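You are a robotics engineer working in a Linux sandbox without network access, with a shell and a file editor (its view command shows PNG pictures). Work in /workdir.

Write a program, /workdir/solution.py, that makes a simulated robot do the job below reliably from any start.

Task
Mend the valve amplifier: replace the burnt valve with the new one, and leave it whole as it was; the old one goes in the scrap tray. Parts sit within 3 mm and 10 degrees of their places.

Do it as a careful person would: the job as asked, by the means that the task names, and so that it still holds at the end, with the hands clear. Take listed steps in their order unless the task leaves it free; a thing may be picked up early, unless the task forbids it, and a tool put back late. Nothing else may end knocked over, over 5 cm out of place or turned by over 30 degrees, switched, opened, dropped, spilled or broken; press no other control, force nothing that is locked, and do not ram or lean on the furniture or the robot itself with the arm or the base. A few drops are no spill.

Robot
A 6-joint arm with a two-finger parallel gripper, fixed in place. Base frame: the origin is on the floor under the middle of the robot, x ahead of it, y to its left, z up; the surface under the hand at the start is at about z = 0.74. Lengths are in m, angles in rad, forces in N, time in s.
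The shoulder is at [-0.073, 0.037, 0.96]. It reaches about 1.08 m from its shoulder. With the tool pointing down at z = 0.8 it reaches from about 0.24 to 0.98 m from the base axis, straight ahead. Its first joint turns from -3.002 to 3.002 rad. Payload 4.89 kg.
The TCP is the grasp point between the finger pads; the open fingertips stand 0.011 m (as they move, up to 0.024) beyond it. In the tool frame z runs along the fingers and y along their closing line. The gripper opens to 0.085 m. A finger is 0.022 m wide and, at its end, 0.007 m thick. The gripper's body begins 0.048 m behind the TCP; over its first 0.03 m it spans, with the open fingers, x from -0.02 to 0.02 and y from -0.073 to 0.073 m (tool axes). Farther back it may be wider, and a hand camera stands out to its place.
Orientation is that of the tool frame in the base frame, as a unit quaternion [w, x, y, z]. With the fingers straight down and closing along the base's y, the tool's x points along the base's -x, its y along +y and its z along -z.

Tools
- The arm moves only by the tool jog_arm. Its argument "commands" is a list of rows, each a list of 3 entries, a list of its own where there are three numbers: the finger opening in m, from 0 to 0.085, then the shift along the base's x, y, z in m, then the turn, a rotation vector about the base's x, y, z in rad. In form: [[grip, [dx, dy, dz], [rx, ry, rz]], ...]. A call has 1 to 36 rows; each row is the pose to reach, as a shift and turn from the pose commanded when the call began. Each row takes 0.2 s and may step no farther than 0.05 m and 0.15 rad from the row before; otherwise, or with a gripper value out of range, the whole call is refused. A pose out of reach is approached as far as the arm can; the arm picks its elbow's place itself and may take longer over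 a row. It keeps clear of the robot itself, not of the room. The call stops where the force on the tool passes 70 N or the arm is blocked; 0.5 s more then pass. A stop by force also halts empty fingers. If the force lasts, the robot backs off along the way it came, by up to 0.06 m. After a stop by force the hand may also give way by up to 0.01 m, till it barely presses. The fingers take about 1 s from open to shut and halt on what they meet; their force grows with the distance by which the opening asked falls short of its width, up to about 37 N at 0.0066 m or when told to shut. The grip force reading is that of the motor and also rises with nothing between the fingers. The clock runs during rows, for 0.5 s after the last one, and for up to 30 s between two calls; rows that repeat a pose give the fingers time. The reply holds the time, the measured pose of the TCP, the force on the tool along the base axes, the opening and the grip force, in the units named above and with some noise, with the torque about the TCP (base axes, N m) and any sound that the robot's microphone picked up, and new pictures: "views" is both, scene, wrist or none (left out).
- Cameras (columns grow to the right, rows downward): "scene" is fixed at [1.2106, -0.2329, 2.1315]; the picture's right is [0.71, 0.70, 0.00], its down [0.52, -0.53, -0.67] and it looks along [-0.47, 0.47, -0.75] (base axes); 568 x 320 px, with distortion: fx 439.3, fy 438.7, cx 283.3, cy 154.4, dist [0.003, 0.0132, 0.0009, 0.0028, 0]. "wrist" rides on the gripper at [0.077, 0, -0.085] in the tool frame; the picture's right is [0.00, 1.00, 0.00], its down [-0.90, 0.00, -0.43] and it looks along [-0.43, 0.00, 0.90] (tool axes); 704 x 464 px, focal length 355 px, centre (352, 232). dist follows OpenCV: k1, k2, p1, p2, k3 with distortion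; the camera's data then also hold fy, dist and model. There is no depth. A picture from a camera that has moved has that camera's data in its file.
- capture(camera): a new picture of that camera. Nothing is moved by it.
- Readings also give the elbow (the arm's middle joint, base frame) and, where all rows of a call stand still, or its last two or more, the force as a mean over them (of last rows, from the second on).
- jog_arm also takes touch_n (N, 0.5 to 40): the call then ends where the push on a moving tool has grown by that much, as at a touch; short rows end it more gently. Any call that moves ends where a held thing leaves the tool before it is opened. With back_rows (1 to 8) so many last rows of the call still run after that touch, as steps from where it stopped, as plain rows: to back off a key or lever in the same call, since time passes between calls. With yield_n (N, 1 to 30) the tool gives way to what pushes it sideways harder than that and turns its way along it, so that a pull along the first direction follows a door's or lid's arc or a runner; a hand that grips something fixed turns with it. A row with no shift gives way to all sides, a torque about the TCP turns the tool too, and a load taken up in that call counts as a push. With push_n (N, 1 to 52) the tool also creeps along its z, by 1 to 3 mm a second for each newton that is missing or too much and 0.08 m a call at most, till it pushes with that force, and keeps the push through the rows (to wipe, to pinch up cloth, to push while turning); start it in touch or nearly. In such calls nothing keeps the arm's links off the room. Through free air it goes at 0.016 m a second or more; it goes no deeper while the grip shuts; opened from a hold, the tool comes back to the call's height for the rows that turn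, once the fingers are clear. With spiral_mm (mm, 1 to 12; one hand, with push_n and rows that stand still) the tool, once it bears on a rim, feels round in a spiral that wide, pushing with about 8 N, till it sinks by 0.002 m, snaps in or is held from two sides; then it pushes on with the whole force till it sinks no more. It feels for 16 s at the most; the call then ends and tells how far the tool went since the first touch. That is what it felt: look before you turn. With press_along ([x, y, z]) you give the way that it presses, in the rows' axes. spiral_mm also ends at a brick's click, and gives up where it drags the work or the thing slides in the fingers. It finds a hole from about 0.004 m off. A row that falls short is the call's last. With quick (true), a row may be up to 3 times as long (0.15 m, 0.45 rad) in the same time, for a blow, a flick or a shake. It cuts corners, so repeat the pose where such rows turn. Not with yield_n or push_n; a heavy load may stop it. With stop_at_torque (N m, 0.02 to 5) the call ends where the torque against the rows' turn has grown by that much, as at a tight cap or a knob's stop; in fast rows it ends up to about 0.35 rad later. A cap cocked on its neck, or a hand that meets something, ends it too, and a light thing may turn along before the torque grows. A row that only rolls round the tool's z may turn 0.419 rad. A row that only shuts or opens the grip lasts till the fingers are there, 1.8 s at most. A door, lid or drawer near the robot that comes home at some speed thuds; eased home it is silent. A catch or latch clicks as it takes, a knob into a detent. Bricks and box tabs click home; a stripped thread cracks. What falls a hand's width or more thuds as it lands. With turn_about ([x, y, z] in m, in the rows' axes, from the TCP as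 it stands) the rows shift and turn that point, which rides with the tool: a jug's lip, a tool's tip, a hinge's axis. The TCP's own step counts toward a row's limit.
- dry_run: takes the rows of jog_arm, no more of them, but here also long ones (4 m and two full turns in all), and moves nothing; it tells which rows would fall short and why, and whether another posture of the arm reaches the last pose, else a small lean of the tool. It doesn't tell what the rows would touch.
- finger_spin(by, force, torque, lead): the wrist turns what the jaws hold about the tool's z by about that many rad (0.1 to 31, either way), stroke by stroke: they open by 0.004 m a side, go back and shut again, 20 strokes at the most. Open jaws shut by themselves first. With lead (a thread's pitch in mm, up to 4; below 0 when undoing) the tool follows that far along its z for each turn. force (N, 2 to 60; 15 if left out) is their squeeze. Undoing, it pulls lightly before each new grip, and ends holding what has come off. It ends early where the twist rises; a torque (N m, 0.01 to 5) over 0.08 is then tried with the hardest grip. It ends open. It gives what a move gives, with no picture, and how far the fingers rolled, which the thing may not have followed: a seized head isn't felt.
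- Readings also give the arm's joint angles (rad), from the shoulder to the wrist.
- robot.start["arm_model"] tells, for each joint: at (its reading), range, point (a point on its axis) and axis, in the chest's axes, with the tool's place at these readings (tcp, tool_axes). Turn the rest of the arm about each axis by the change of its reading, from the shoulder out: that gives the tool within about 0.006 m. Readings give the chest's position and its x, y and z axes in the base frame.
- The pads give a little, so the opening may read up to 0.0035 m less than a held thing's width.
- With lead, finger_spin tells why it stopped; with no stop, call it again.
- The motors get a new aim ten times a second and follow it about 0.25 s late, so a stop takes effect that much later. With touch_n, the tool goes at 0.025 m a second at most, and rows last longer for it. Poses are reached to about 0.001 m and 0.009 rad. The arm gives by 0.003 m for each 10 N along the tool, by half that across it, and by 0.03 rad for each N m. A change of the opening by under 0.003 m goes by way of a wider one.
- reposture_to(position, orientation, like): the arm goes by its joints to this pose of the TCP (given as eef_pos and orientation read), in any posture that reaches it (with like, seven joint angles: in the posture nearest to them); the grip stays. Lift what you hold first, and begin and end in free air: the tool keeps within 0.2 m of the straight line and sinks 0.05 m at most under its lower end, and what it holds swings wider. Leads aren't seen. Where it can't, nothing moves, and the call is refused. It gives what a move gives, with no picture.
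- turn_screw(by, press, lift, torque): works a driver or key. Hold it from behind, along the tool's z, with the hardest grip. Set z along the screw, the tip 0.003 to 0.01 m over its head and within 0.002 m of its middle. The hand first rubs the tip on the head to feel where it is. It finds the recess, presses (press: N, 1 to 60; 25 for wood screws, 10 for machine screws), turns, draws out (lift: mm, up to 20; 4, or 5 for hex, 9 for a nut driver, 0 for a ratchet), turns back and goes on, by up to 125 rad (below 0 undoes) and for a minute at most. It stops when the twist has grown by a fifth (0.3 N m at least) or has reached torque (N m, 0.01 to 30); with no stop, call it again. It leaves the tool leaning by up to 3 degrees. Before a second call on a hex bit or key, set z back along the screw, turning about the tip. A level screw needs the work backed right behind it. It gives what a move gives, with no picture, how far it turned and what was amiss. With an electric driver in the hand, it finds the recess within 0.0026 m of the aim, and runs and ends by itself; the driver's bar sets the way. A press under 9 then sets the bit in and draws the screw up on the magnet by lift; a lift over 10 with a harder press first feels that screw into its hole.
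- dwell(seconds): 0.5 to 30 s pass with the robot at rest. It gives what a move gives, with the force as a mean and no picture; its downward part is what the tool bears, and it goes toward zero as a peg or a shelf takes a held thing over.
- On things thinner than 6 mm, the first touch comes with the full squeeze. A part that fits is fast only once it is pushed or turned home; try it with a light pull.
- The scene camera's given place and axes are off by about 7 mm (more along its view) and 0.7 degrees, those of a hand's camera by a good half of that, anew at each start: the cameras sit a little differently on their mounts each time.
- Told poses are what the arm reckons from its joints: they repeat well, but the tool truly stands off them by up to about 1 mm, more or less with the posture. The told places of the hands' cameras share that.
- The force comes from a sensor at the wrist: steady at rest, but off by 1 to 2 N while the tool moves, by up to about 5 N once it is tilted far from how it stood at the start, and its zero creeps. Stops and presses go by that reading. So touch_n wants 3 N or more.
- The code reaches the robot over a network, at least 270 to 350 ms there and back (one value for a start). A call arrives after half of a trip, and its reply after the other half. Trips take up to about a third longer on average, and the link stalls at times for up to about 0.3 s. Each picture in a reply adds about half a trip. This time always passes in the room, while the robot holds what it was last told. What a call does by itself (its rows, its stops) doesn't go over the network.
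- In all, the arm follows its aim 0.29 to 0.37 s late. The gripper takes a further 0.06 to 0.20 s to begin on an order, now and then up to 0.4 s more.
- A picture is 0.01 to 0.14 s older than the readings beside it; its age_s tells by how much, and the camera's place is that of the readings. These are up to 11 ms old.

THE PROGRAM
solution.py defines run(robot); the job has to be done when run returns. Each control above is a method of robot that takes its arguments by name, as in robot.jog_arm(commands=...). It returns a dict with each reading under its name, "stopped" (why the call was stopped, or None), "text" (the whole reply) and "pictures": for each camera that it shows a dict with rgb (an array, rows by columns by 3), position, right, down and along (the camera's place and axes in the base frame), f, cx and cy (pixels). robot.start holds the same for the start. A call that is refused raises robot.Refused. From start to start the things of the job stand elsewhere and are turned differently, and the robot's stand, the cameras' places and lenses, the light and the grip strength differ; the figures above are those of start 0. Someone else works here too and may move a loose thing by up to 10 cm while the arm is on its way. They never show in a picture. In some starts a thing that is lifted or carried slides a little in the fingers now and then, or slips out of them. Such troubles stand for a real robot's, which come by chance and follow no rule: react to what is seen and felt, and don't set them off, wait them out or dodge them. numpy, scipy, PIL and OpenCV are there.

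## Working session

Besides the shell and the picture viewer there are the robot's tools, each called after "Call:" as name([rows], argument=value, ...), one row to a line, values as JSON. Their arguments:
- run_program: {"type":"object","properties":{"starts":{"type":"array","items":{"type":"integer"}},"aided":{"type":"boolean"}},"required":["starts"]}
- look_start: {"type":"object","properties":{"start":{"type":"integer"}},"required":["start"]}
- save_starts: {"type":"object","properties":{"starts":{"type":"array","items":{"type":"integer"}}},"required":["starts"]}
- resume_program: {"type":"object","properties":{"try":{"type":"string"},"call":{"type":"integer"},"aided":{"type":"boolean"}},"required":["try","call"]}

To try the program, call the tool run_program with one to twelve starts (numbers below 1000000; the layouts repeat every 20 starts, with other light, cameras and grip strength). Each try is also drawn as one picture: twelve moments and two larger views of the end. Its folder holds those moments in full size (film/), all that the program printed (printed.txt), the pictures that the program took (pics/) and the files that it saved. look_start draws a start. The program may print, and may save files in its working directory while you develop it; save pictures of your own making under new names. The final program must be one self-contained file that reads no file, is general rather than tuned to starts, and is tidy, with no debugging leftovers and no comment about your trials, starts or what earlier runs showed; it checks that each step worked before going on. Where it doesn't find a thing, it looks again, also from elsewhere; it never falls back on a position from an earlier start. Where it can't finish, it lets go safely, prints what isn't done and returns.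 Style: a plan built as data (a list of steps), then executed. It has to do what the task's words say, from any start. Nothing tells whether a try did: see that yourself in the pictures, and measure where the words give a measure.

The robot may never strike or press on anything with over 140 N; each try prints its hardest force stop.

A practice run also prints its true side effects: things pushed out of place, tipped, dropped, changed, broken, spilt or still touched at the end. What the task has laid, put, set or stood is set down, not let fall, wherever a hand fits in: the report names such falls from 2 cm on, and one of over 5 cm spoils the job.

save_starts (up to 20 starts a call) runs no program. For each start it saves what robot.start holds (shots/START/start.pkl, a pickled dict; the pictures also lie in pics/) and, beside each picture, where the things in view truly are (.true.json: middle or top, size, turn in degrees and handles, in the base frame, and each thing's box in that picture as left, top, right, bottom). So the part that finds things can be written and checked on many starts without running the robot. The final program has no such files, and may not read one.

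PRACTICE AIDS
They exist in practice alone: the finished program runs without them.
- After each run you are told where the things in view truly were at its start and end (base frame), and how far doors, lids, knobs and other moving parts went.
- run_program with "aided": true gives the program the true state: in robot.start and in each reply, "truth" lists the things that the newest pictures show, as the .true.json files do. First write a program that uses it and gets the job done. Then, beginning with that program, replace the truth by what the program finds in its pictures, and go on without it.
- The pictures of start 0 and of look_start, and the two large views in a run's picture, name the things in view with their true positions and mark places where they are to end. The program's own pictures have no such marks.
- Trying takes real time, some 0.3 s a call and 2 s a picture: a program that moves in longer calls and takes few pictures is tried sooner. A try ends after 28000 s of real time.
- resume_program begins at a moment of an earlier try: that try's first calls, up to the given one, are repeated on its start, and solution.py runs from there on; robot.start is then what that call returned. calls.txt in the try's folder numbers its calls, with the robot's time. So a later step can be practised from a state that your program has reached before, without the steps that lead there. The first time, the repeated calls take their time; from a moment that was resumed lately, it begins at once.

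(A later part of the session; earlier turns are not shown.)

```bash
cd /workdir; cat src/70_handle.py src/80_steps.py; cat dev/trace.py dev/mk.sh dev/ed.py
```

```text
# ---------------------------------------------------------- handling parts

def crowding(job, part, hand):
    """How hard it is for the open hand to come down to this pose; infinite where it cannot."""
    total = sum(norm((hand - failed)[:2, 3]) < 0.015 and norm((hand - failed)[:3, :3]) < 0.15 for failed in job.failures)
    for height in (0, 0.02, HOVER):
        gaps = job.gaps(shift(z=height) @ hand, READY, part)
        if gaps.min() < 0.0005:
            return np.inf
        total += np.exp(-gaps / 0.008).sum()
    return total


def easiest(job, part, poses, grasp):
    """The cost and the pose of the part that suits the grasp best; earlier ones are preferred."""
    return min(((crowding(job, part, pose @ grasp) + 0.1 * rank / len(poses), pose)
                for rank, pose in enumerate(poses)), key=lambda option: option[0])


def choose_grasp(job, part, poses, grips, targets):
    """One of the part's equivalent poses and a grasp that fits there and at a target, or None."""
    options = []
    for rank, grasp in enumerate(grips):
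        here, pose = easiest(job, part, poses, grasp)
        there = easiest(job, part, targets, grasp)[0] if here < np.inf else np.inf
        if there < np.inf:
            options.append((here + there + 0.3 * rank / len(grips), pose, grasp))
    return min(options, key=lambda option: option[0])[1:] if options else None


def take_hold(job, part, choice):
    """Come down round the part, looking again on the way, and shut the fingers on it."""
    if choice is None:
        raise Setback(f"the hand has no room to take the {part.name}")
    arm = job.arm
    part.pose, grasp = choice
    arm.set_fingers(READY)
    job.travel(shift(z=HOVER) @ part.pose @ grasp)
    job.confirm(part, arm.look())
    arm.glide(shift(z=HOVER) @ part.pose @ grasp, SLOW)
    if arm.touch(part.pose @ grasp, SLOW, 4):
        raise Setback(f"the hand met something on its way to the {part.name}")
    job.confirm(part, arm.look())
    arm.glide(part.pose @ grasp, SLOW)
    arm.set_fingers(0)
    if not arm.holding or arm.width > 2 * VALVE_RADIUS + 0.002:
        raise Setback(f"the fingers did not get the {part.name}")
    job.held, job.grasp, part.fitted = part, inv(part.pose) @ arm.pose, False
    job.amplifier.outline = caged_amplifier_outline if job.cage.fitted else open_amplifier_outline


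def pick(job, part, choice):
    take_hold(job, part, choice)
    job.arm.rise(0.025)


def hover(job, target, height):
    """Carry the held part to above the target, and see how it sits in the fingers by now."""
    job.travel(shift(z=height) @ target @ job.grasp)
    view, part = job.arm.look(), job.held
    pose = best(ranked([refine([view], part.outline, view.hand @ inv(job.grasp), HELD, (*wide, 6, 4, 3, 2))
                        for wide in ((), (24, 16, 10))]), 0.4)
    if pose is None:
        raise Setback(f"the {part.name} has shifted in the fingers")
    job.grasp = inv(pose) @ view.hand
    return view


def let_go(job, pose):
    job.held.pose, job.held = pose, None
    job.arm.set_fingers(READY)
    job.arm.rise(HOVER)


def set_down(job, target):
    """Lower the held part from above the target till it is borne, and let go."""
    arm, goal = job.arm, target @ job.grasp
    arm.glide(shift(z=arm.aim[2, 3] - goal[2, 3]) @ goal, SLOW)
    if arm.touch(shift(z=0.007) @ goal, SLOW, 4):
        raise Setback(f"something is in the way of the {job.held.name}")
    if not arm.touch(shift(z=-0.008) @ goal, CREEP, 3):
        raise Setback(f"nothing bears the {job.held.name}")
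    let_go(job, target)


def put(job, targets, base=None):
    """Set the held part down at the easiest target; one on a `base` follows that as it is seen."""
    cost, target = easiest(job, job.held, targets, job.grasp)
    if cost == np.inf:
        raise Setback(f"the hand has no room to put the {job.held.name} down")
    view = hover(job, target, 0.06 if base else 0.03)
    if base:
        on_base = inv(base.pose) @ target
        job.confirm(base, view)
        target = base.pose @ on_base
    set_down(job, target)


def press_home(job):
    """Bring the held part straight down into its seat and press till it snaps in."""
    arm, part = job.arm, job.held
    goal = job.amplifier.pose @ part.seat @ job.grasp
    for height in (0.022, 0.018):
        arm.glide(shift(z=height) @ goal, SLOW)
    arm.heard = ""
    arm.touch(shift(z=-0.006) @ goal, CREEP, 5)
    if arm.pose[2, 3] > goal[2, 3] + 0.006:
        raise Setback(f"the {part.name} does not go in")
    arm.touch(shift(z=-0.008) @ arm.aim, CREEP, 12)
    if "snap" not in arm.heard:
        raise Setback(f"the {part.name} has not snapped in")
    let_go(job, job.amplifier.pose @ part.seat)


# ------------------------------------------------------------------- steps

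def bench_spots(job, half_length, half_width, count):
    """Free places on the bench that the arm reaches from above, well apart, the best first."""
    chosen = []
    for spot in job.map.spots(half_length, half_width, job.amplifier.pose):
        if 0.36 < norm((spot[:3, 3] - job.arm.shoulder)[:2]) < 0.8 and all(apart(spot, other) > 0.03 for other in chosen):
            chosen.append(spot)
        if len(chosen) == count:
            return chosen
    raise Setback("the bench has no free place")


def laid(place):
    """The pose of a valve that lies with its middle over this place and its dome towards y."""
    return place @ shift(z=0.015) @ VALVE_ON_SIDE @ shift(z=-VALVE_MIDDLE)


def all_round(poses):
    return [pose @ turn(Z * yaw) for pose in poses for yaw in sorted(wrap(around(16)), key=abs)]


def y_down(valve):
    """A lying valve's pose, turned about its axis till y points down."""
    return valve @ turn(Z * (heading(valve[2]) + QUARTER))


def stand_new_valve_up(job):
    """A lying valve goes into the stand; out of a tight corner it is first laid in the open."""
    valve = job.new
    for _ in range(3):
        if not job.held and tilt(valve.pose) < 0.2:
            return
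        spots = all_round(bench_spots(job, 0.07, 0.07, 2))
        ways = [(SLANTED_GRIPS, spots, None), (CROSS_GRIPS, [laid(spot) for spot in spots], None)]
        if job.stand.pose is not None:
            ways.insert(0, (SLANTED_GRIPS, all_round([job.stand.pose @ shift(z=STAND[2] - SPIGOT)]), job.stand))
        for grips, targets, base in ways:
            choice = None if job.held else choose_grasp(job, valve, [y_down(valve.pose)], grips, targets)
            if choice:
                pick(job, valve, choice)
            if job.held and targets[0][2, :3] @ job.grasp[:3, 2] < -0.4 and easiest(job, valve, targets, job.grasp)[0] < np.inf:
                put(job, targets, base)
                break
        else:
            raise Setback("the hand has no room to stand the new valve up")
        survey(job)
    raise Setback("the new valve does not stay upright")


def right_cage(job):
    """A cage on its side is tipped back on to its foot about its lower edge."""
    cage, arm = job.cage, job.arm
    if job.held or tilt(cage.pose) < 0.8:
        return
    low = -np.sign(cage.pose[2, 1])
    edge = shift(y=low * CAGE[1])
    stages = [edge @ turn(X * low * angle) @ inv(edge) for angle in np.linspace(0, tilt(cage.pose), 25)]
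    grips = [turn(Z * QUARTER * (1 - low)) @ grasp for grasp in SLANTED_KNOB_GRIPS]
    take_hold(job, cage, choose_grasp(job, cage, [cage.pose], grips, [cage.pose @ stages[-1]]))
    arm.follow([cage.pose @ stage @ job.grasp for stage in stages[1:]])
    let_go(job, levelled(cage.pose @ stages[-1]))
    if not job.examine(cage, cage.pose) or tilt(cage.pose) > 0.2:
        raise Setback("the cage does not stand")


def take_cage_off(job):
    spots = bench_spots(job, 0.107, 0.145, 3)
    if not job.held:
        pick(job, job.cage, choose_grasp(job, job.cage, [job.cage.pose], KNOB_GRIPS, spots))
    put(job, spots)


def tell_burnt_valve(job):
    index = find_burnt_socket(job.look_from(job.amplifier.pose @ FRONT_VIEW), [valve.pose for valve in job.valves])
    if index is None:
        raise Setback("no valve looks burnt")
    job.burnt.seat = job.new.seat = job.valves.pop(index).seat
    job.place_amplifier(job.amplifier.pose)


def lies_in_tray(job, valve):
    ends = placed(inv(job.tray.pose) @ valve.pose, [Z * COLLAR, Z * DOME])
    return (np.abs(ends) < TRAY).all()


def scrap_burnt_valve(job):
    valve = job.burnt
    places = [laid(job.tray.pose @ turn(Z * (side * QUARTER + slew)) @ shift(y=-0.012, z=TRAY_FLOOR))
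              for slew in (0, 0.25, -0.25) for side in (1, -1)]
    if not job.held:
        if lies_in_tray(job, valve):
            return
        if tilt(valve.pose) < 0.8:
            pick(job, valve, choose_grasp(job, valve, all_round([valve.pose]), SLANTED_GRIPS, places))
        else:
            pick(job, valve, choose_grasp(job, valve, [y_down(valve.pose)], CROSS_GRIPS + SLANTED_GRIPS, places))
    put(job, places, job.tray)


def check_scrap(job):
    views = [job.close_up(job.tray.pose[:3, 3] + Z * TRAY[2], side) for side in (-0.6, 0.9)]
    seek(job, job.burnt, views)
    if not lies_in_tray(job, job.burnt):
        raise Setback("the burnt valve is not in the scrap tray")


def read_stripe(view, valve, freedom):
    """The valve's pose with its stripe towards -y, or None where the view does not show it."""
    turned = find_stripe([view], valve)
    return None if turned is None else refine([view], striped_valve_outline, turned, freedom, (4, 3, 2))[0]


def fit_new_valve(job):
    valve = job.new
    if not job.held:
        for side in (0.9, -0.6, -2.1, 2.4, 0.15, 1.65, -1.35):
            view = job.close_up(placed(valve.pose, Z * COLLAR), side)
            striped = read_stripe(view, valve.pose, HELD)
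            if striped is not None:
                break
        else:
            raise Setback("the new valve's stripe is not in sight")
        valve.pose = levelled(valve.pose @ turn(Z * untwist(inv(valve.pose) @ striped)[5]))
        pick(job, valve, choose_grasp(job, valve, [valve.pose], TOP_GRIPS, [job.amplifier.pose @ valve.seat]))
    for height in (HOVER, 0.026):
        view = hover(job, job.amplifier.pose @ valve.seat, height)
        job.confirm(job.amplifier, view)
        striped = read_stripe(view, view.hand @ inv(job.grasp), HELD)
        if striped is None:
            raise Setback("the stripe of the valve in the hand is not in sight")
        job.grasp = inv(striped) @ view.hand
    press_home(job)


def put_cage_back(job):
    cage = job.cage
    if not job.held:
        pick(job, cage, choose_grasp(job, cage, [cage.pose], KNOB_GRIPS, [job.amplifier.pose @ cage.seat]))
    for height in (0.1, 0.026):
        job.confirm(job.amplifier, hover(job, job.amplifier.pose @ cage.seat, height))
    press_home(job)


def check_seated(job, part, outline):
    """Measure the part against its place on the amplifier."""
    view = job.look_from(job.amplifier.pose @ shift(part.seat[0, 3]) @ FRONT_VIEW)
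    job.confirm(job.amplifier, view)
    home = job.amplifier.pose @ part.seat
    pose, support = refine([view], outline, home, (0.003, 0.0005, 0.003, 0.005, 0.02, 0.2), (8, 5, 3, 2, 2))
    off = untwist(inv(home) @ pose)
    print(f"The {part.name} sits {1000 * norm(off[:3]):.1f} mm and {np.degrees(norm(off[3:])):.1f} degrees off.")
    if support < 0.45 or norm(off[:3]) > 0.003 or norm(off[3:]) > np.radians(6):
        raise Setback(f"the {part.name} does not sit right")
    part.pose, part.fitted = home, True


def check_new_valve(job):
    check_seated(job, job.new, striped_valve_outline)


def check_cage(job):
    check_seated(job, job.cage, cage_outline)


def withdraw(job):
    job.look_from(job.amplifier.pose @ shift(y=-0.1) @ OVERVIEW)


def back_off(job):
    """After a setback: note what was lost and get the hand free."""
    arm = job.arm
    job.failures.append(arm.pose)
    if job.held and not arm.holding:
        job.held.pose, job.held = arm.pose @ inv(job.grasp), None
    if not job.held:
        arm.set_fingers(max(READY, arm.opening))
    if arm.pose[2, 3] < BENCH + 0.25:
        arm.rise(0.03)


def put_aside(job):
    """Set down whatever is still held on a free place of the bench."""
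    if job.held is job.cage:
        put(job, bench_spots(job, 0.107, 0.06, 3))
    elif job.held:
        spots = all_round(bench_spots(job, 0.07, 0.07, 2))
        put(job, [laid(spot) for spot in spots] + spots)


# -------------------------------------------------------------------- plan

@dataclass
class Step:
    goal: str
    actions: tuple                          # the last ones check the outcome
    recovery: tuple = (back_off, survey)    # run before each further attempt
    attempts: int = 6


PLAN = [
    Step("find the amplifier", (find_amplifier, calibrate_camera), (back_off,), 3),
    Step("find the new valve and the scrap tray", (survey,), (back_off,)),
    Step("stand the new valve ready", (stand_new_valve_up,)),
    Step("take the cage off", (right_cage, take_cage_off, survey)),
    Step("tell which valve is burnt", (tell_burnt_valve,)),
    Step("lay the burnt valve in the scrap tray", (scrap_burnt_valve, check_scrap)),
    Step("press the new valve home, stripe to the arrow", (fit_new_valve, check_new_valve)),
    Step("put the cage back", (right_cage, put_cage_back, check_cage)),
    Step("take the hand away", (withdraw,), (back_off,)),
]
GIVE_UP = Step("let go safely", (back_off, put_aside), (), 3)


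def carry_out(job, step):
    for attempt in range(step.attempts):
        try:
            for action in (step.recovery if attempt else ()) + step.actions:
                action(job)
            return True
        except (Setback, job.arm.robot.Refused) as setback:
            print(f"Setback ({step.goal}): {setback}.")
    return False


def run(robot):
    job = Job(robot)
    for number, step in enumerate(PLAN):
        if not carry_out(job, step):
            carry_out(job, GIVE_UP)
            print("Not done: " + "; ".join(left.goal for left in PLAN[number:]) + ".")
            return
    print("Done.")


# ---- development tracing (never part of the final file)
import pickle as _pk, time as _tm, traceback as _tb
np.set_printoptions(precision=4,suppress=True,linewidth=200)
_S=dict(n=0,calls=0,truth=None,job=None)
def _U(p): return None if p is None else (untwist(p)*[1000,1000,1000,57.3,57.3,57.3]).round(1).tolist()
def _H(p): return np.r_[p[:3,3]*1000,np.degrees(hand_angles(p))].round(1).tolist()
class _Robot:
    def __init__(s,r): s.r=r; s.start=r.start; s.Refused=r.Refused
    def jog_arm(s,**k):
        _S['calls']+=1
        r=s.r.jog_arm(**k); w,*q=r['orientation']; p=shift(*r['eef_pos'])@turn(Rotation.from_quat([*q,w]).as_rotvec())
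        print('   jog',_S['calls'],'t',r['t'],len(k['commands']),k.get('touch_n',''),_H(p),'w',r['gripper_width'],r['grasp_force'],'F',r.get('mean force',r['force']),r.get('heard',''),(r['stopped'] or '')[:40])
        return r
    def capture(s,**k):
        _S['calls']+=1
        r=s.r.capture(**k); j=_S['job']
        _pk.dump(dict(pic=r['pictures']['wrist'],read={k:v for k,v in j.arm.reply.items() if k!='pictures'},truth=r.get('truth'),mount=j.arm.mounting.copy(),poses={t.name:t.pose for t in j.things},grasp=j.grasp),open(f"v{_S['calls']:03d}.pkl",'wb'))
        t=r.get('truth'); o=''
        if t:
            t=[x for x in t if x['name'] in('valve','valve cage','burnt valve','scrap')][2:]; t=[f"{x['name']} {x.get('centre',x.get('top'))} {x['yaw']} {x.get('tilt')}" for x in t]
            o=' | '.join(x for x in t if x not in (_S['truth'] or ())); _S['truth']=t
        print('   pic',_S['calls'],o)
        return r
    def __getattr__(s,n):
        _S['calls']+=1
        return getattr(s.r,n)
def _wrapf(name):
    f=globals()[name]
    def g(*a,**k):
        t=_tm.process_time(); r=f(*a,**k); c=_tb.extract_stack()[-2].name
        if name=='refine':
            if c not in('search','find_caged_amplifier') and _tb.extract_stack()[-3].name not in('search','find_caged_amplifier'): print('  fit',c,a[1].__name__[:-8],round(r[1],2),_U(r[0]),'d',_U(inv(a[2])@r[0]))
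        elif name=='search': print('  search',a[1].__name__[:-8],len(a[2]),[(_U(p)[:3],round(float(s),2)) for p,s in r[:2]],round(_tm.process_time()-t,1))
        elif name=='choose_grasp': print('  choose',a[1].name,r and (_H(r[0]@r[1]),_H(r[1])),round(_tm.process_time()-t,1))
        elif name=='carry_out': print('STEP',a[1].goal,r,'call',_S['calls'])
        return r
    globals()[name]=g
for _n in('refine','search','choose_grasp','carry_out'): _wrapf(_n)
_init=Job.__init__
def _ji(s,r): _init(s,r); _S['job']=s
Job.__init__=_ji
_run=run
def run(robot):
    try: _run(_Robot(robot))
    except Exception: print(_tb.format_exc()); raise
    finally: print(' '*3000)
cd /workdir; cat src/*.py $@ > solution.py; python3 -c "import ast;ast.parse(open('/workdir/solution.py').read())" && python3 solution.py && wc -l solution.py
def sub(f,a,b):
    s=open(f).read(); assert s.count(a)==1,(f,a,s.count(a)); open(f,'w').write(s.replace(a,b))
def cut(f,a,b,new):
    s=open(f).read(); i=s.index(a); j=s.index(b,i+1) if b else len(s); open(f,'w').write(s[:i]+new+s[j:])
```

```bash
cd /workdir; for s in 0 4 15 16; do echo == $s; grep -v '^ ' runs/009_start$s/printed.txt; done
```

```text
== 0
STEP find the amplifier True call 13
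STEP find the new valve and the scrap tray True call 23
STEP stand the new valve ready True call 23
STEP take the cage off True call 48
STEP tell which valve is burnt True call 50
STEP lay the burnt valve in the scrap tray True call 77
Setback (press the new valve home, stripe to the arrow): the new valve does not go in.
Setback (press the new valve home, stripe to the arrow): the new valve does not go in.
Setback (press the new valve home, stripe to the arrow): the new valve does not go in.
Setback (press the new valve home, stripe to the arrow): the new valve does not go in.
The new valve sits 0.6 mm and 0.4 degrees off.
STEP press the new valve home, stripe to the arrow True call 177
The cage sits 0.3 mm and 0.2 degrees off.
STEP put the cage back True call 200
STEP take the hand away True call 202
Done.
== 4
STEP find the amplifier True call 12
STEP find the new valve and the scrap tray True call 22
Setback (stand the new valve ready): something is in the way of the new valve.
Setback (stand the new valve ready): something is in the way of the new valve.
Setback (stand the new valve ready): something is in the way of the new valve.
Setback (stand the new valve ready): something is in the way of the new valve.
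Setback (stand the new valve ready): something is in the way of the new valve.
Setback (stand the new valve ready): something is in the way of the new valve.
STEP stand the new valve ready False call 123
STEP let go safely True call 132
Not done: stand the new valve ready; take the cage off; tell which valve is burnt; lay the burnt valve in the scrap tray; press the new valve home, stripe to the arrow; put the cage back; take the hand away.
== 15
STEP find the amplifier True call 12
STEP find the new valve and the scrap tray True call 22
Setback (stand the new valve ready): the hand has no room to stand the new valve up.
Setback (stand the new valve ready): the hand has no room to stand the new valve up.
Setback (stand the new valve ready): the hand has no room to stand the new valve up.
Setback (stand the new valve ready): the hand has no room to stand the new valve up.
Setback (stand the new valve ready): the hand has no room to stand the new valve up.
Setback (stand the new valve ready): the hand has no room to stand the new valve up.
STEP stand the new valve ready False call 53
STEP let go safely True call 53
Not done: stand the new valve ready; take the cage off; tell which valve is burnt; lay the burnt valve in the scrap tray; press the new valve home, stripe to the arrow; put the cage back; take the hand away.
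== 16
STEP find the amplifier True call 12
STEP find the new valve and the scrap tray True call 22
STEP stand the new valve ready True call 22
Setback (take the cage off): the cage is not in sight.
Setback (take the cage off): the cage has shifted in the fingers.
Setback (take the cage off): the amplifier is not in sight.
Setback (take the cage off): the amplifier is not in sight.
Setback (take the cage off): the camera cannot get to a viewpoint.
Setback (take the cage off): the amplifier is not in sight.
STEP take the cage off False call 98
STEP let go safely True call 105
Not done: take the cage off; tell which valve is burnt; lay the burnt valve in the scrap tray; press the new valve home, stripe to the arrow; put the cage back; take the hand away.
```

```bash
cd /workdir; cat dev/lib.py dev/mont.py; ls runs/009_start15; nproc; free -g
```

```text
import glob,pickle,sys,time
from PIL import Image
for _f in sorted(glob.glob('/workdir/src/*.py')): exec(compile(open(_f).read(),_f,'exec'))
np.set_printoptions(precision=4,suppress=True,linewidth=170)
def load(run,name,mounting,k=0):
    fs=sorted(glob.glob(f'/workdir/runs/{run}/*{name}.pkl'))
    if not fs: return None
    D=pickle.load(open(fs[k],'rb')); v=View(D['pic'],D['read']['gripper_width'],mounting); v.raw=D['pic']['rgb']; v.read=D['read']
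    t=D['truth']; v.truth={x['name']:x for x in t}; vs=[x for x in t if x['name']=='valve']
    v.truth['new']=vs[2] if len(vs)>2 else None; v.amp=shift(*vs[1]['centre'][:2],0.74)
    return v
def draw(v,items,box=None,sc=2,mask=False):
    im=v.raw.copy()
    if mask: im[~v.unblocked,2]=150
    im=cv2.resize(im,None,fx=sc,fy=sc,interpolation=cv2.INTER_CUBIC)
    for outline,pose in items:
        rows,px,n=v.trace(outline,pose)
        for p,r in zip(px,rows):
            if abs(p).max()<2000: cv2.circle(im,np.rint((p+.5)*sc-.5).astype(int).tolist(),1,{1:(255,0,0),-1:(0,255,0),0:(0,200,255)}[int(r[10])],-1)
    if box is not None:
        if np.isscalar(box):
            c=np.clip(np.median(px,0),box,(704-box,464-box)); box=(c[0]-box,c[1]-box,c[0]+box,c[1]+box)
        b=(np.array(box)*sc).astype(int); im=im[b[1]:b[3],b[0]:b[2]]
    return im
def sheet(ims,cols,f='/tmp/a.png'):
    w=max(i.shape[1] for i in ims);h=max(i.shape[0] for i in ims)
    M=Image.new('RGB',(w*cols,h*((len(ims)+cols-1)//cols)))
    for i,im in enumerate(ims): M.paste(Image.fromarray(im),(i%cols*w,i//cols*h))
    M.save(f)
RUNS=[r.split('/')[-1] for r in sorted(glob.glob('/workdir/runs/00[67]_*'))]
import sys,pickle
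from PIL import Image
import numpy as np
# usage: mont.py out cols scale files...
out=sys.argv[1]; cols=int(sys.argv[2]); sc=float(sys.argv[3]); fs=sys.argv[4:]
ims=[]
for f in fs:
    crop=None
    if '@' in f:
        f,c=f.split('@'); crop=tuple(map(int,c.split(',')))
    import glob; f=glob.glob(f)[0]
    im=Image.fromarray(pickle.load(open(f,'rb'))['pic']['rgb']) if f.endswith('pkl') else Image.open(f).convert('RGB')
    if crop: im=im.crop(crop)
    ims.append(im.resize((int(im.width*sc),int(im.height*sc)),Image.BICUBIC))
w=max(i.width for i in ims);h=max(i.height for i in ims)
M=Image.new('RGB',(w*cols,h*((len(ims)+cols-1)//cols)))
for i,im in enumerate(ims): M.paste(im,(i%cols*w,i//cols*h))
M.save(out)
calls.txt
film
film.png
pics
printed.txt
solution.py
v002.pkl
v004.pkl
v006.pkl
v008.pkl
v010.pkl
v012.pkl
v014.pkl
v016.pkl
v018.pkl
v020.pkl
v022.pkl
v025.pkl
v027.pkl
v029.pkl
v031.pkl
v033.pkl
v035.pkl
v037.pkl
v039.pkl
v041.pkl
v043.pkl
v045.pkl
v047.pkl
v049.pkl
v051.pkl
v053.pkl
2
               total        used        free      shared  buff/cache   available
Mem:               3           0           3           0           0           3
Swap:              0           0           0
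```

```bash
cd /workdir; awk '/STEP lay the burnt/,/STEP press/' runs/009_start0/printed.txt | cut -c1-220 | head -90
```

```text
STEP lay the burnt valve in the scrap tray True call 77
   jog 78 t 194.5 8  [483.5, 429.2, 930.1, 99.3, 14.4, -0.1] w 0.0424 0.2 F [1.1, -0.3, -0.9]  
   pic 79 
   jog 80 t 200.1 20  [447.4, 453.2, 930.4, 13.3, 14.5, 0.2] w 0.0424 0.0 F [0.8, -0.9, -0.6]  
   pic 81 
   jog 82 t 205.5 20  [469.5, 492.0, 929.7, -72.5, 14.6, 0.1] w 0.0424 0.0 F [0.6, -0.3, 0.4]  
   pic 83 
   jog 84 t 211.8 24  [484.3, 482.0, 930.4, 19.3, 14.3, -0.1] w 0.0424 0.0 F [0.5, -0.8, -1.0]  
   jog 85 t 217.7 24  [507.8, 466.3, 930.2, 163.9, 14.4, -0.1] w 0.0424 0.2 F [1.0, 1.0, 0.1]  
   jog 86 t 220.8 11  [510.7, 464.0, 929.8, -174.8, 14.6, -0.1] w 0.0424 0.0 F [0.6, 0.8, 0.6]  
   pic 87 
  fit read_stripe striped_valve 0.7 [476.9, 461.2, 739.3, 0.7, 1.3, 71.4] d [-0.8, 2.0, -0.7, 1.2, 0.7, 1.1]
  choose new valve ([479.0, 461.3, 819.0, 161.4, -0.0, 0.0], [0.0, 0.0, 79.0, 90.0, 0.0, 0.0]) 0.0
   jog 88 t 224.1 9  [479.2, 460.9, 868.8, 161.4, 0.3, -0.2] w 0.0424 0.1 F [1.1, -0.1, 0.5]  
   pic 89 
  fit confirm valve 0.61 [479.0, 461.5, 739.9, 0.0, 0.0, 71.8] d [0.3, 0.1, -0.1, 0.0, 0.0, 0.4]
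  fit confirm valve 0.63 [479.0, 461.6, 739.9, 0.0, 0.0, 71.8] d [0.3, 0.1, -0.1, 0.0, 0.0, 0.4]
   jog 90 t 225.8 1  [478.6, 461.6, 868.7, 161.8, 0.3, -0.2] w 0.0424 0.1 F [0.6, -0.4, 0.4]  
   jog 91 t 229.4 13 4 [478.9, 461.9, 819.1, 161.8, 0.3, -0.2] w 0.0424 0.0 F [0.4, -0.3, 0.3]  
   pic 92 
  fit confirm valve 0.55 [478.5, 461.5, 739.9, 0.0, 0.0, 72.0] d [-0.2, 0.4, -0.1, 0.0, -0.0, 0.2]
  fit confirm valve 0.55 [478.5, 461.5, 739.9, 0.0, 0.0, 72.0] d [-0.2, 0.4, -0.1, 0.0, -0.0, 0.2]
   jog 93 t 231.1 1  [478.8, 461.9, 819.2, 161.8, 0.3, -0.2] w 0.0424 0.0 F [0.5, -0.2, 0.1]  
   jog 94 t 232.9 1  [478.8, 461.9, 819.3, 161.8, 0.3, -0.2] w 0.0289 37.0 F [0.31, -0.17, 0.56]  
   jog 95 t 235.2 7  [478.4, 461.5, 843.8, 161.8, 0.3, -0.2] w 0.0289 36.7 F [0.8, -0.4, -0.4]  
   jog 96 t 239.8 18  [478.5, 461.5, 953.9, 161.8, 0.3, -0.2] w 0.0289 36.9 F [0.8, -0.2, -0.3]  
   jog 97 t 244.2 17  [588.6, 568.9, 953.7, 90.0, 0.1, -0.2] w 0.0289 37.1 F [0.7, -1.0, -0.1]  
   jog 98 t 246.6 7  [589.0, 568.8, 915.0, 90.0, 0.2, -0.2] w 0.0289 37.1 F [0.2, -0.7, 0.0]  
   pic 99 valve [0.589, 0.569, 0.882] 0.0 1
  fit hover valve 0.76 [589.8, 568.8, 836.5, 0.8, -0.7, 0.1] d [1.0, 0.5, 0.9, 0.8, -0.6, -0.0]
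  fit hover valve 0.76 [589.8, 568.8, 836.5, 0.8, -0.7, 0.1] d [1.0, 0.5, 0.9, 0.8, -0.6, -0.0]
  fit confirm open_amplifier 0.96 [530.4, 569.0, 739.9, 0.0, 0.0, 0.1] d [-0.1, -0.1, 0.0, 0.0, 0.0, 0.1]
  fit confirm open_amplifier 0.96 [530.4, 569.0, 739.9, 0.0, 0.0, 0.1] d [-0.1, -0.1, 0.0, 0.0, 0.0, 0.1]
  fit read_stripe striped_valve 0.79 [589.8, 568.5, 836.6, 0.6, -0.7, -0.3] d [0.1, -0.3, 0.0, -0.2, -0.0, 1.6]
   jog 100 t 248.5 2  [588.6, 569.8, 889.8, 90.5, -0.3, 0.3] w 0.0289 36.9 F [0.4, -0.2, 0.0]  
   pic 101 valve [0.589, 0.569, 0.857] 0.0 1
  fit hover valve 0.78 [588.6, 568.8, 811.2, 0.3, -0.1, 0.3] d [-0.1, 0.3, -0.0, 0.2, 0.1, 0.1]
  fit hover valve 0.79 [588.5, 568.8, 811.2, 0.3, -0.1, 0.3] d [-0.1, 0.3, -0.1, 0.2, 0.1, 0.1]
  fit confirm open_amplifier 0.96 [530.3, 568.8, 739.9, 0.0, 0.0, 0.1] d [-0.1, -0.2, 0.0, 0.0, 0.0, 0.0]
  fit confirm open_amplifier 0.96 [530.3, 568.8, 739.9, 0.0, 0.0, 0.1] d [-0.1, -0.2, 0.0, 0.0, 0.0, 0.0]
  fit read_stripe striped_valve 0.83 [588.6, 568.4, 811.1, 0.0, -0.1, 0.3] d [0.1, -0.4, -0.1, -0.3, -0.0, 2.0]
   jog 102 t 250.4 1  [588.5, 569.6, 886.6, 90.5, -0.3, 0.3] w 0.0289 37.1 F [0.5, -0.3, 0.3]  
   jog 103 t 251.7 2  [588.3, 569.4, 882.4, 90.5, -0.3, 0.3] w 0.0289 36.4 F [0.8, -0.5, 0.2]  
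   jog 104 t 254.8 24 5 [588.4, 570.0, 876.0, 90.5, -0.2, 0.3] w 0.0289 36.5 F [0.3, -0.1, 1.4]  stopped in row 11: the force on the tool
Setback (press the new valve home, stripe to the arrow): the new valve does not go in.
   jog 105 t 257.3 8  [588.2, 569.5, 905.6, 90.5, -0.3, 0.3] w 0.0289 36.9 F [0.8, -0.5, -0.5]  
   jog 106 t 259.4 5  [588.2, 569.6, 935.9, 90.5, -0.3, 0.3] w 0.0289 36.7 F [0.9, -0.7, -0.5]  
   jog 107 t 264.6 21  [411.8, 547.3, 1119.3, 61.6, -11.5, 0.2] w 0.0289 36.9 F [1.0, 0.4, -0.1]  
   pic 108 valve [0.409, 0.541, 1.087] -29.0 12
   jog 109 t 269.4 16  [212.2, 547.5, 1119.7, 61.6, -11.5, 0.2] w 0.0289 36.6 F [1.2, 0.1, 0.7]  
   pic 110 valve [0.209, 0.541, 1.087] -29.0 12
   jog 111 t 274.9 20  [-38.3, 547.0, 1119.2, 61.1, -11.5, 0.1] w 0.0289 36.5 F [1.3, -0.1, 0.4]  
   pic 112 valve [-0.041, 0.541, 1.087] -29.0 12
  fit survey open_amplifier 0.88 [530.8, 569.1, 739.9, 0.0, 0.0, 0.1] d [0.5, 0.3, 0.0, 0.0, 0.0, -0.0]
  search leaflet 21 [([444.6, 783.1, 740.3], 0.55), ([439.8, 781.0, 738.8], 0.54)] 0.3
  search stand 126 [([360.6, 439.0, 740.0], 0.93), ([360.6, 439.0, 740.0], 0.92)] 0.5
  search tray 120 [([685.9, 430.0, 740.0], 0.63), ([716.3, 429.7, 740.0], 0.53)] 0.4
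  fit seek cage 0.72 [129.3, 488.7, 739.8, 0.0, -0.0, 90.2] d [-0.5, 1.1, -0.1, -0.0, -0.0, 0.2]
  fit seek burnt_valve 0.83 [622.0, 417.1, 761.3, -72.2, 69.0, -66.8] d [0.2, -0.0, 0.3, -0.0, -0.2, -0.0]
   jog 113 t 282.8 24  [246.8, 556.9, 1049.3, 74.3, -6.3, -0.1] w 0.0289 36.8 F [0.3, -0.4, 0.2]  
   jog 114 t 288.6 24  [583.2, 568.5, 965.8, 90.0, -0.2, 0.3] w 0.0289 36.9 F [0.0, -0.4, -0.1]  
   jog 115 t 290.2 3  [587.9, 568.6, 964.4, 90.0, -0.3, 0.3] w 0.0289 37.0 F [0.3, -0.3, 0.5]  
   jog 116 t 292.7 8  [588.1, 568.8, 914.4, 90.0, -0.3, 0.3] w 0.0289 37.4 F [1.0, -0.2, 0.5]  
   pic 117 valve [0.588, 0.569, 0.881] 0.0 1
  fit hover valve 0.79 [588.0, 568.3, 835.6, 0.3, 0.0, -0.2] d [-0.2, 0.4, -0.0, 0.3, 0.1, 0.0]
  fit hover valve 0.79 [588.0, 568.3, 835.6, 0.3, 0.0, -0.2] d [-0.2, 0.4, -0.0, 0.3, 0.2, 0.0]
  fit confirm open_amplifier 0.95 [530.3, 569.0, 739.9, 0.0, 0.0, 0.1] d [0.0, 0.2, 0.0, 0.0, 0.0, 0.0]
  fit confirm open_amplifier 0.95 [530.3, 569.0, 739.9, 0.0, 0.0, 0.1] d [0.0, 0.2, 0.0, 0.0, 0.0, 0.0]
  fit read_stripe striped_valve 0.78 [588.0, 567.9, 835.5, -0.1, 0.0, -0.2] d [0.0, -0.4, -0.1, -0.4, -0.0, 2.0]
   jog 118 t 294.6 2  [588.4, 569.1, 890.7, 90.0, -0.2, 0.3] w 0.0289 36.7 F [0.6, -0.2, 0.5]  
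   pic 119 valve [0.588, 0.569, 0.857] 0.0 1
  fit hover valve 0.74 [588.0, 568.3, 811.8, 0.3, 0.1, -0.1] d [-0.1, 0.5, 0.2, 0.4, 0.1, 0.1]
  fit hover valve 0.74 [588.0, 568.3, 811.8, 0.3, 0.1, -0.1] d [-0.1, 0.5, 0.2, 0.4, 0.1, 0.1]
  fit confirm open_amplifier 0.94 [530.2, 568.9, 739.9, 0.0, 0.0, 0.1] d [-0.0, -0.1, 0.0, 0.0, 0.0, -0.0]
  fit confirm open_amplifier 0.94 [530.2, 568.9, 739.9, 0.0, 0.0, 0.1] d [-0.0, -0.1, 0.0, 0.0, 0.0, -0.0]
  fit read_stripe striped_valve 0.79 [588.0, 567.9, 811.8, 0.1, 0.1, -0.1] d [-0.0, -0.4, -0.0, -0.3, 0.0, 2.0]
   jog 120 t 296.6 2  [588.2, 568.9, 886.2, 90.0, -0.3, 0.3] w 0.0289 36.8 F [1.1, -0.1, 0.7]  
   jog 121 t 297.9 2  [588.2, 568.8, 882.3, 90.0, -0.3, 0.3] w 0.0289 36.4 F [0.8, -0.8, 0.5]  
   jog 122 t 301.0 24 5 [588.4, 569.6, 876.0, 90.0, -0.0, 0.2] w 0.0289 36.7 F [0.7, 1.0, 1.0]  stopped in row 11: the force on the tool
Setback (press the new valve home, stripe to the arrow): the new valve does not go in.
   jog 123 t 303.6 8  [588.0, 568.9, 905.9, 90.0, -0.3, 0.3] w 0.0289 36.6 F [1.0, -0.5, -0.7]  
   jog 124 t 308.4 19  [530.0, 488.1, 1119.8, 90.0, -11.7, -0.0] w 0.0289 36.6 F [0.9, 0.1, 0.3]  
   pic 125 valve [0.53, 0.481, 1.087] 0.0 12
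   jog 126 t 313.2 16  [329.9, 488.0, 1120.3, 90.1, -11.7, 0.0] w 0.0289 37.1 F [1.2, 0.1, 0.7]  
   pic 127 valve [0.33, 0.481, 1.088] 0.0 12
   jog 128 t 318.7 20  [79.9, 487.0, 1119.2, 90.0, -11.7, -0.0] w 0.0289 36.7 F [1.3, 0.1, 0.3]  
   pic 129 valve [0.08, 0.48, 1.087] 0.0 12
  fit survey open_amplifier 0.78 [530.6, 569.2, 739.9, 0.0, 0.0, 0.1] d [0.4, 0.3, 0.0, 0.0, 0.0, -0.0]
  search leaflet 21 [([456.3, 864.2, 740.1], 0.48), ([479.5, 726.1, 740.7], 0.32)] 0.4
  search stand 72 [([360.6, 438.8, 740.1], 0.79), ([360.6, 438.8, 740.1], 0.79)] 0.3
```

```bash
cd /workdir; awk '/STEP lay the burnt/,/STEP press/' runs/009_start0/printed.txt | cut -c1-220 | grep -B5 -A2 ' 5 \[' | tail -32; for r in runs/008_start19; do awk '/STEP lay the burnt/,/STEP press/' $r/printed.txt | cut -c1-220 | grep -B7 -A3 ' 5 \['; done
```

```text
   jog 120 t 296.6 2  [588.2, 568.9, 886.2, 90.0, -0.3, 0.3] w 0.0289 36.8 F [1.1, -0.1, 0.7]  
   jog 121 t 297.9 2  [588.2, 568.8, 882.3, 90.0, -0.3, 0.3] w 0.0289 36.4 F [0.8, -0.8, 0.5]  
   jog 122 t 301.0 24 5 [588.4, 569.6, 876.0, 90.0, -0.0, 0.2] w 0.0289 36.7 F [0.7, 1.0, 1.0]  stopped in row 11: the force on the tool
Setback (press the new valve home, stripe to the arrow): the new valve does not go in.
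   jog 123 t 303.6 8  [588.0, 568.9, 905.9, 90.0, -0.3, 0.3] w 0.0289 36.6 F [1.0, -0.5, -0.7]  
--
  fit confirm open_amplifier 0.95 [530.1, 568.8, 739.9, 0.0, 0.0, 0.1] d [-0.1, -0.4, 0.0, 0.0, 0.0, -0.0]
  fit confirm open_amplifier 0.95 [530.1, 568.8, 739.9, 0.0, 0.0, 0.1] d [-0.1, -0.4, 0.0, 0.0, 0.0, -0.0]
  fit read_stripe striped_valve 0.81 [588.1, 566.8, 811.7, -0.2, -0.2, -0.2] d [0.0, -0.5, -0.0, -0.4, -0.0, -0.2]
   jog 136 t 337.8 2  [587.9, 568.4, 886.1, 90.0, -0.5, -0.0] w 0.0289 36.9 F [0.2, -0.3, 0.6]  
   jog 137 t 339.1 2  [587.9, 568.4, 882.1, 90.0, -0.5, -0.0] w 0.0289 36.6 F [0.7, 0.0, 0.5]  
   jog 138 t 341.9 24 5 [588.1, 569.1, 877.6, 90.0, -0.2, -0.2] w 0.0289 36.1 F [1.0, 0.1, 0.7]  stopped in row 9: the force on the tool 
Setback (press the new valve home, stripe to the arrow): the new valve does not go in.
   jog 139 t 344.4 8  [587.6, 568.7, 907.9, 90.0, -0.4, 0.2] w 0.0289 36.6 F [0.1, -0.7, -0.5]  
--
  fit confirm open_amplifier 0.94 [530.3, 568.8, 739.9, 0.0, 0.0, 0.1] d [0.0, -0.2, 0.0, 0.0, 0.0, -0.0]
  fit confirm open_amplifier 0.94 [530.3, 568.8, 739.9, 0.0, 0.0, 0.1] d [0.0, -0.2, 0.0, 0.0, 0.0, -0.0]
  fit read_stripe striped_valve 0.8 [588.0, 567.3, 812.5, -0.1, 0.0, 0.4] d [0.0, -0.4, -0.1, -0.3, -0.0, 1.9]
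   jog 152 t 376.0 2  [587.9, 568.8, 886.5, 90.5, -0.5, 0.2] w 0.0289 36.7 F [0.2, 0.3, -0.5]  
   jog 153 t 377.4 2  [588.0, 568.7, 882.4, 90.5, -0.8, 0.5] w 0.0289 36.3 F [1.0, -0.5, -0.2]  
   jog 154 t 379.7 24 5 [588.0, 568.8, 879.2, 90.5, -0.8, 0.5] w 0.0289 36.5 F [0.6, -0.3, 1.1]  stopped in row 7: the force on the tool 
Setback (press the new valve home, stripe to the arrow): the new valve does not go in.
   jog 155 t 382.2 8  [588.3, 568.8, 909.5, 90.5, -0.8, 0.5] w 0.0289 36.4 F [0.3, -0.3, -1.1]  
--
  fit confirm open_amplifier 0.95 [530.4, 568.9, 739.9, 0.0, 0.0, 0.1] d [0.1, -0.4, 0.0, 0.0, 0.0, -0.0]
  fit confirm open_amplifier 0.95 [530.4, 568.9, 739.9, 0.0, 0.0, 0.1] d [0.1, -0.4, 0.0, 0.0, 0.0, -0.0]
  fit read_stripe striped_valve 0.78 [588.5, 569.0, 811.5, 0.1, -0.2, 0.1] d [0.1, -0.6, -0.1, -0.5, -0.1, 1.9]
   jog 170 t 420.8 1  [588.3, 569.9, 886.2, 90.1, 0.1, -0.2] w 0.0289 36.7 F [0.5, -0.2, 0.1]  
   jog 171 t 422.1 2  [588.5, 569.8, 883.0, 90.1, 0.1, -0.2] w 0.0289 36.7 F [1.0, 0.1, 0.3]  
   jog 172 t 427.3 24 5 [588.2, 569.6, 865.4, 90.1, 0.2, -0.2] w 0.0289 36.9 F [-0.2, -0.4, -0.3] snap stopped in row 21: the force on the tool
   jog 173 t 430.1 9 12 [588.2, 569.6, 865.4, 90.1, 0.2, -0.2] w 0.0289 37.1 F [-0.1, 0.1, 0.8]  stopped in row 9: the force on the tool 
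   jog 174 t 431.4 1  [588.2, 569.6, 865.4, 90.1, 0.2, -0.2] w 0.0424 0.1 F [0.27, 0.0, 0.76]  
   pic 158 valve [0.638, 0.62, 0.858] -2.0 1
  fit hover valve 0.76 [638.3, 620.6, 812.1, -0.2, 0.2, -0.2] d [-0.1, -0.1, 0.1, -0.0, -0.0, 0.0]
  fit hover valve 0.76 [638.3, 620.6, 812.1, -0.2, 0.2, -0.2] d [-0.1, -0.1, 0.1, -0.0, -0.0, 0.0]
  fit confirm open_amplifier 0.85 [580.3, 620.7, 740.4, 0.0, 0.0, -0.1] d [0.1, -0.1, 0.0, 0.0, 0.0, -0.0]
  fit read_stripe striped_valve 0.78 [638.2, 620.5, 812.1, -0.3, 0.3, -0.5] d [-0.1, -0.2, 0.0, -0.1, 0.1, -2.3]
   jog 159 t 349.5 2  [638.9, 620.8, 886.5, 51.3, -0.4, -0.3] w 0.0289 22.3 F [0.2, 0.0, -0.7]  
   jog 160 t 350.8 2  [638.4, 620.0, 881.7, 51.3, -0.4, -0.3] w 0.0289 22.5 F [0.6, -0.3, -0.6]  
   jog 161 t 356.0 24 5 [637.3, 620.2, 864.5, 50.8, -0.4, -0.2] w 0.0289 22.6 F [0.4, 0.1, -1.7] snap stopped in row 22: the force on the tool
   jog 162 t 358.5 9 12 [637.3, 620.2, 864.5, 50.8, -0.4, -0.2] w 0.0289 23.2 F [0.0, -0.3, -0.4]  stopped in row 8: the force on the tool 
   jog 163 t 360.0 1  [638.2, 619.7, 864.4, 50.8, -0.4, -0.2] w 0.0424 0.1 F [0.44, -0.15, -0.07]  
   jog 164 t 363.6 13  [638.3, 620.0, 913.9, 50.8, -0.4, -0.2] w 0.0424 0.0 F [1.0, -0.2, -0.2]  
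```

```bash
cd /workdir; grep -n -i -A28 'def fit_new\|def insert\|def seat' runs/007_start19/solution.py | head -90; grep -h -i 'snap' runs/007_*/printed.txt | cut -c1-260 | head -30
```

```text
down t 124.4 p [0.4308, 0.4694, 0.917] err [0. 0. 0.] rot [0. 0. 0.] F [-1.7, -2.3, -2.8] M [-0.01, -0.04, 0.04] w 0.0216 28.7 {'heard': 'snap', 'stopped in row 17': "the force on the tool changed by as much as was asked; the commanded pose now lies on the row
touch t 129.6 p [0.5879, 0.5698, 0.8651] err [0. 0. 0.] rot [0. 0. 0.] F [0.5, 0.0, -1.6] M [0.03, 0.02, -0.01] w 0.0284 35.8 {'heard': 'snap', 'stopped in row 13': "the force on the tool changed by as much as was asked; the commanded pose now lies on the row'
down t 165.2 p [0.5298, 0.5696, 0.9165] err [0. 0. 0.] rot [0. 0. 0.] F [1.1, 0.4, -5.0] M [0.02, 0.06, 0.01] w 0.0215 36.0 {'heard': 'snap', 'stopped in row 17': "the force on the tool changed by as much as was asked; the commanded pose now lies on the row's 
touch t 131.4 p [0.4881, 0.57, 0.8648] err [0. 0. 0.] rot [0. 0. 0.] F [0.8, -0.8, 1.2] M [0.15, 0.1, 0.04] w 0.0289 22.9 {'heard': 'snap', 'stopped in row 13': "the force on the tool changed by as much as was asked; the commanded pose now lies on the row's li
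down t 167.6 p [0.4303, 0.5691, 0.9156] err [0. 0. 0.] rot [0. 0. 0.] F [2.9, 0.6, -3.6] M [0.0, 0.13, 0.02] w 0.0215 23.0 {'heard': 'snap', 'stopped in row 17': "the force on the tool changed by as much as was asked; the commanded pose now lies on the row's l
touch t 133.5 p [0.5882, 0.5204, 0.8654] err [0. 0. 0.] rot [0. 0. 0.] F [-1.1, 1.0, -2.2] M [-0.12, -0.18, -0.03] w 0.0288 42.0 {'heard': 'snap', 'stopped in row 13': "the force on the tool changed by as much as was asked; the commanded pose now lies on the r
down t 120.5 p [0.5307, 0.518, 0.9212] err [0. 0. 0.] rot [0. 0. 0.] F [-0.8, -3.3, -2.3] M [0.01, -0.06, -0.03] w 0.022 23.5 {'heard': 'snap', 'stopped in row 14': "the force on the tool changed by as much as was asked; the commanded pose now lies on the row'
at old t 67.4 p [0.6396, 0.5135, 0.9159] err [0. 0. 0.] rot [0. 0. 0.] F [-1.8, -0.2, 5.4] M [-0.08, -0.08, -0.08] w 0.0447 0.2 {'heard': 'snap', 'stops so far': '1, the hardest at 88 N', 'stopped in row 6': 'the force on the tool passed its limit at 88 N (the
touch t 119.7 p [0.6375, 0.6202, 0.8649] err [0. 0. 0.] rot [0. 0. 0.] F [0.1, -0.2, -0.7] M [0.03, -0.03, -0.02] w 0.0289 22.6 {'heard': 'snap', 'stopped in row 13': "the force on the tool changed by as much as was asked; the commanded pose now lies on the ro
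touch t 119.5 p [0.6877, 0.5699, 0.8646] err [0. 0. 0.] rot [0. 0. 0.] F [-0.1, 0.3, -2.0] M [0.01, -0.12, 0.03] w 0.0288 26.8 {'heard': 'snap', 'stopped in row 13': "the force on the tool changed by as much as was asked; the commanded pose now lies on the row
down t 152.8 p [0.6299, 0.5692, 0.9153] err [0. 0. 0.] rot [0. 0. 0.] F [-2.4, -1.6, -4.5] M [0.01, -0.15, 0.0] w 0.0216 26.8 {'heard': 'snap', 'stopped in row 17': "the force on the tool changed by as much as was asked; the commanded pose now lies on the row'
touch t 125.7 p [0.538, 0.5198, 0.8654] err [0. 0. 0.] rot [0. 0. 0.] F [-0.3, 1.1, -0.9] M [-0.1, 0.07, 0.0] w 0.0289 33.8 {'heard': 'snap', 'stopped in row 13': "the force on the tool changed by as much as was asked; the commanded pose now lies on the row's 
down t 160.1 p [0.4801, 0.5195, 0.9166] err [0. 0. 0.] rot [0. 0. 0.] F [2.4, -0.6, -4.1] M [0.04, -0.05, -0.03] w 0.0217 33.5 {'heard': 'snap', 'stopped in row 17': "the force on the tool changed by as much as was asked; the commanded pose now lies on the row
touch t 132.6 p [0.5879, 0.5713, 0.8647] err [0. 0. 0.] rot [0. 0. 0.] F [-0.4, 0.4, -0.9] M [-0.06, -0.08, 0.03] w 0.0288 35.2 {'heard': 'snap', 'stopped in row 13': "the force on the tool changed by as much as was asked; the commanded pose now lies on the ro
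down t 121.5 p [0.581, 0.619, 0.9161] err [0. 0. 0.] rot [0. 0. 0.] F [-0.3, -1.0, -1.0] M [0.0, 0.08, 0.07] w 0.0217 43.8 {'heard': 'snap', 'stopped in row 18': "the force on the tool changed by as much as was asked; the commanded pose now lies on the row's l
```

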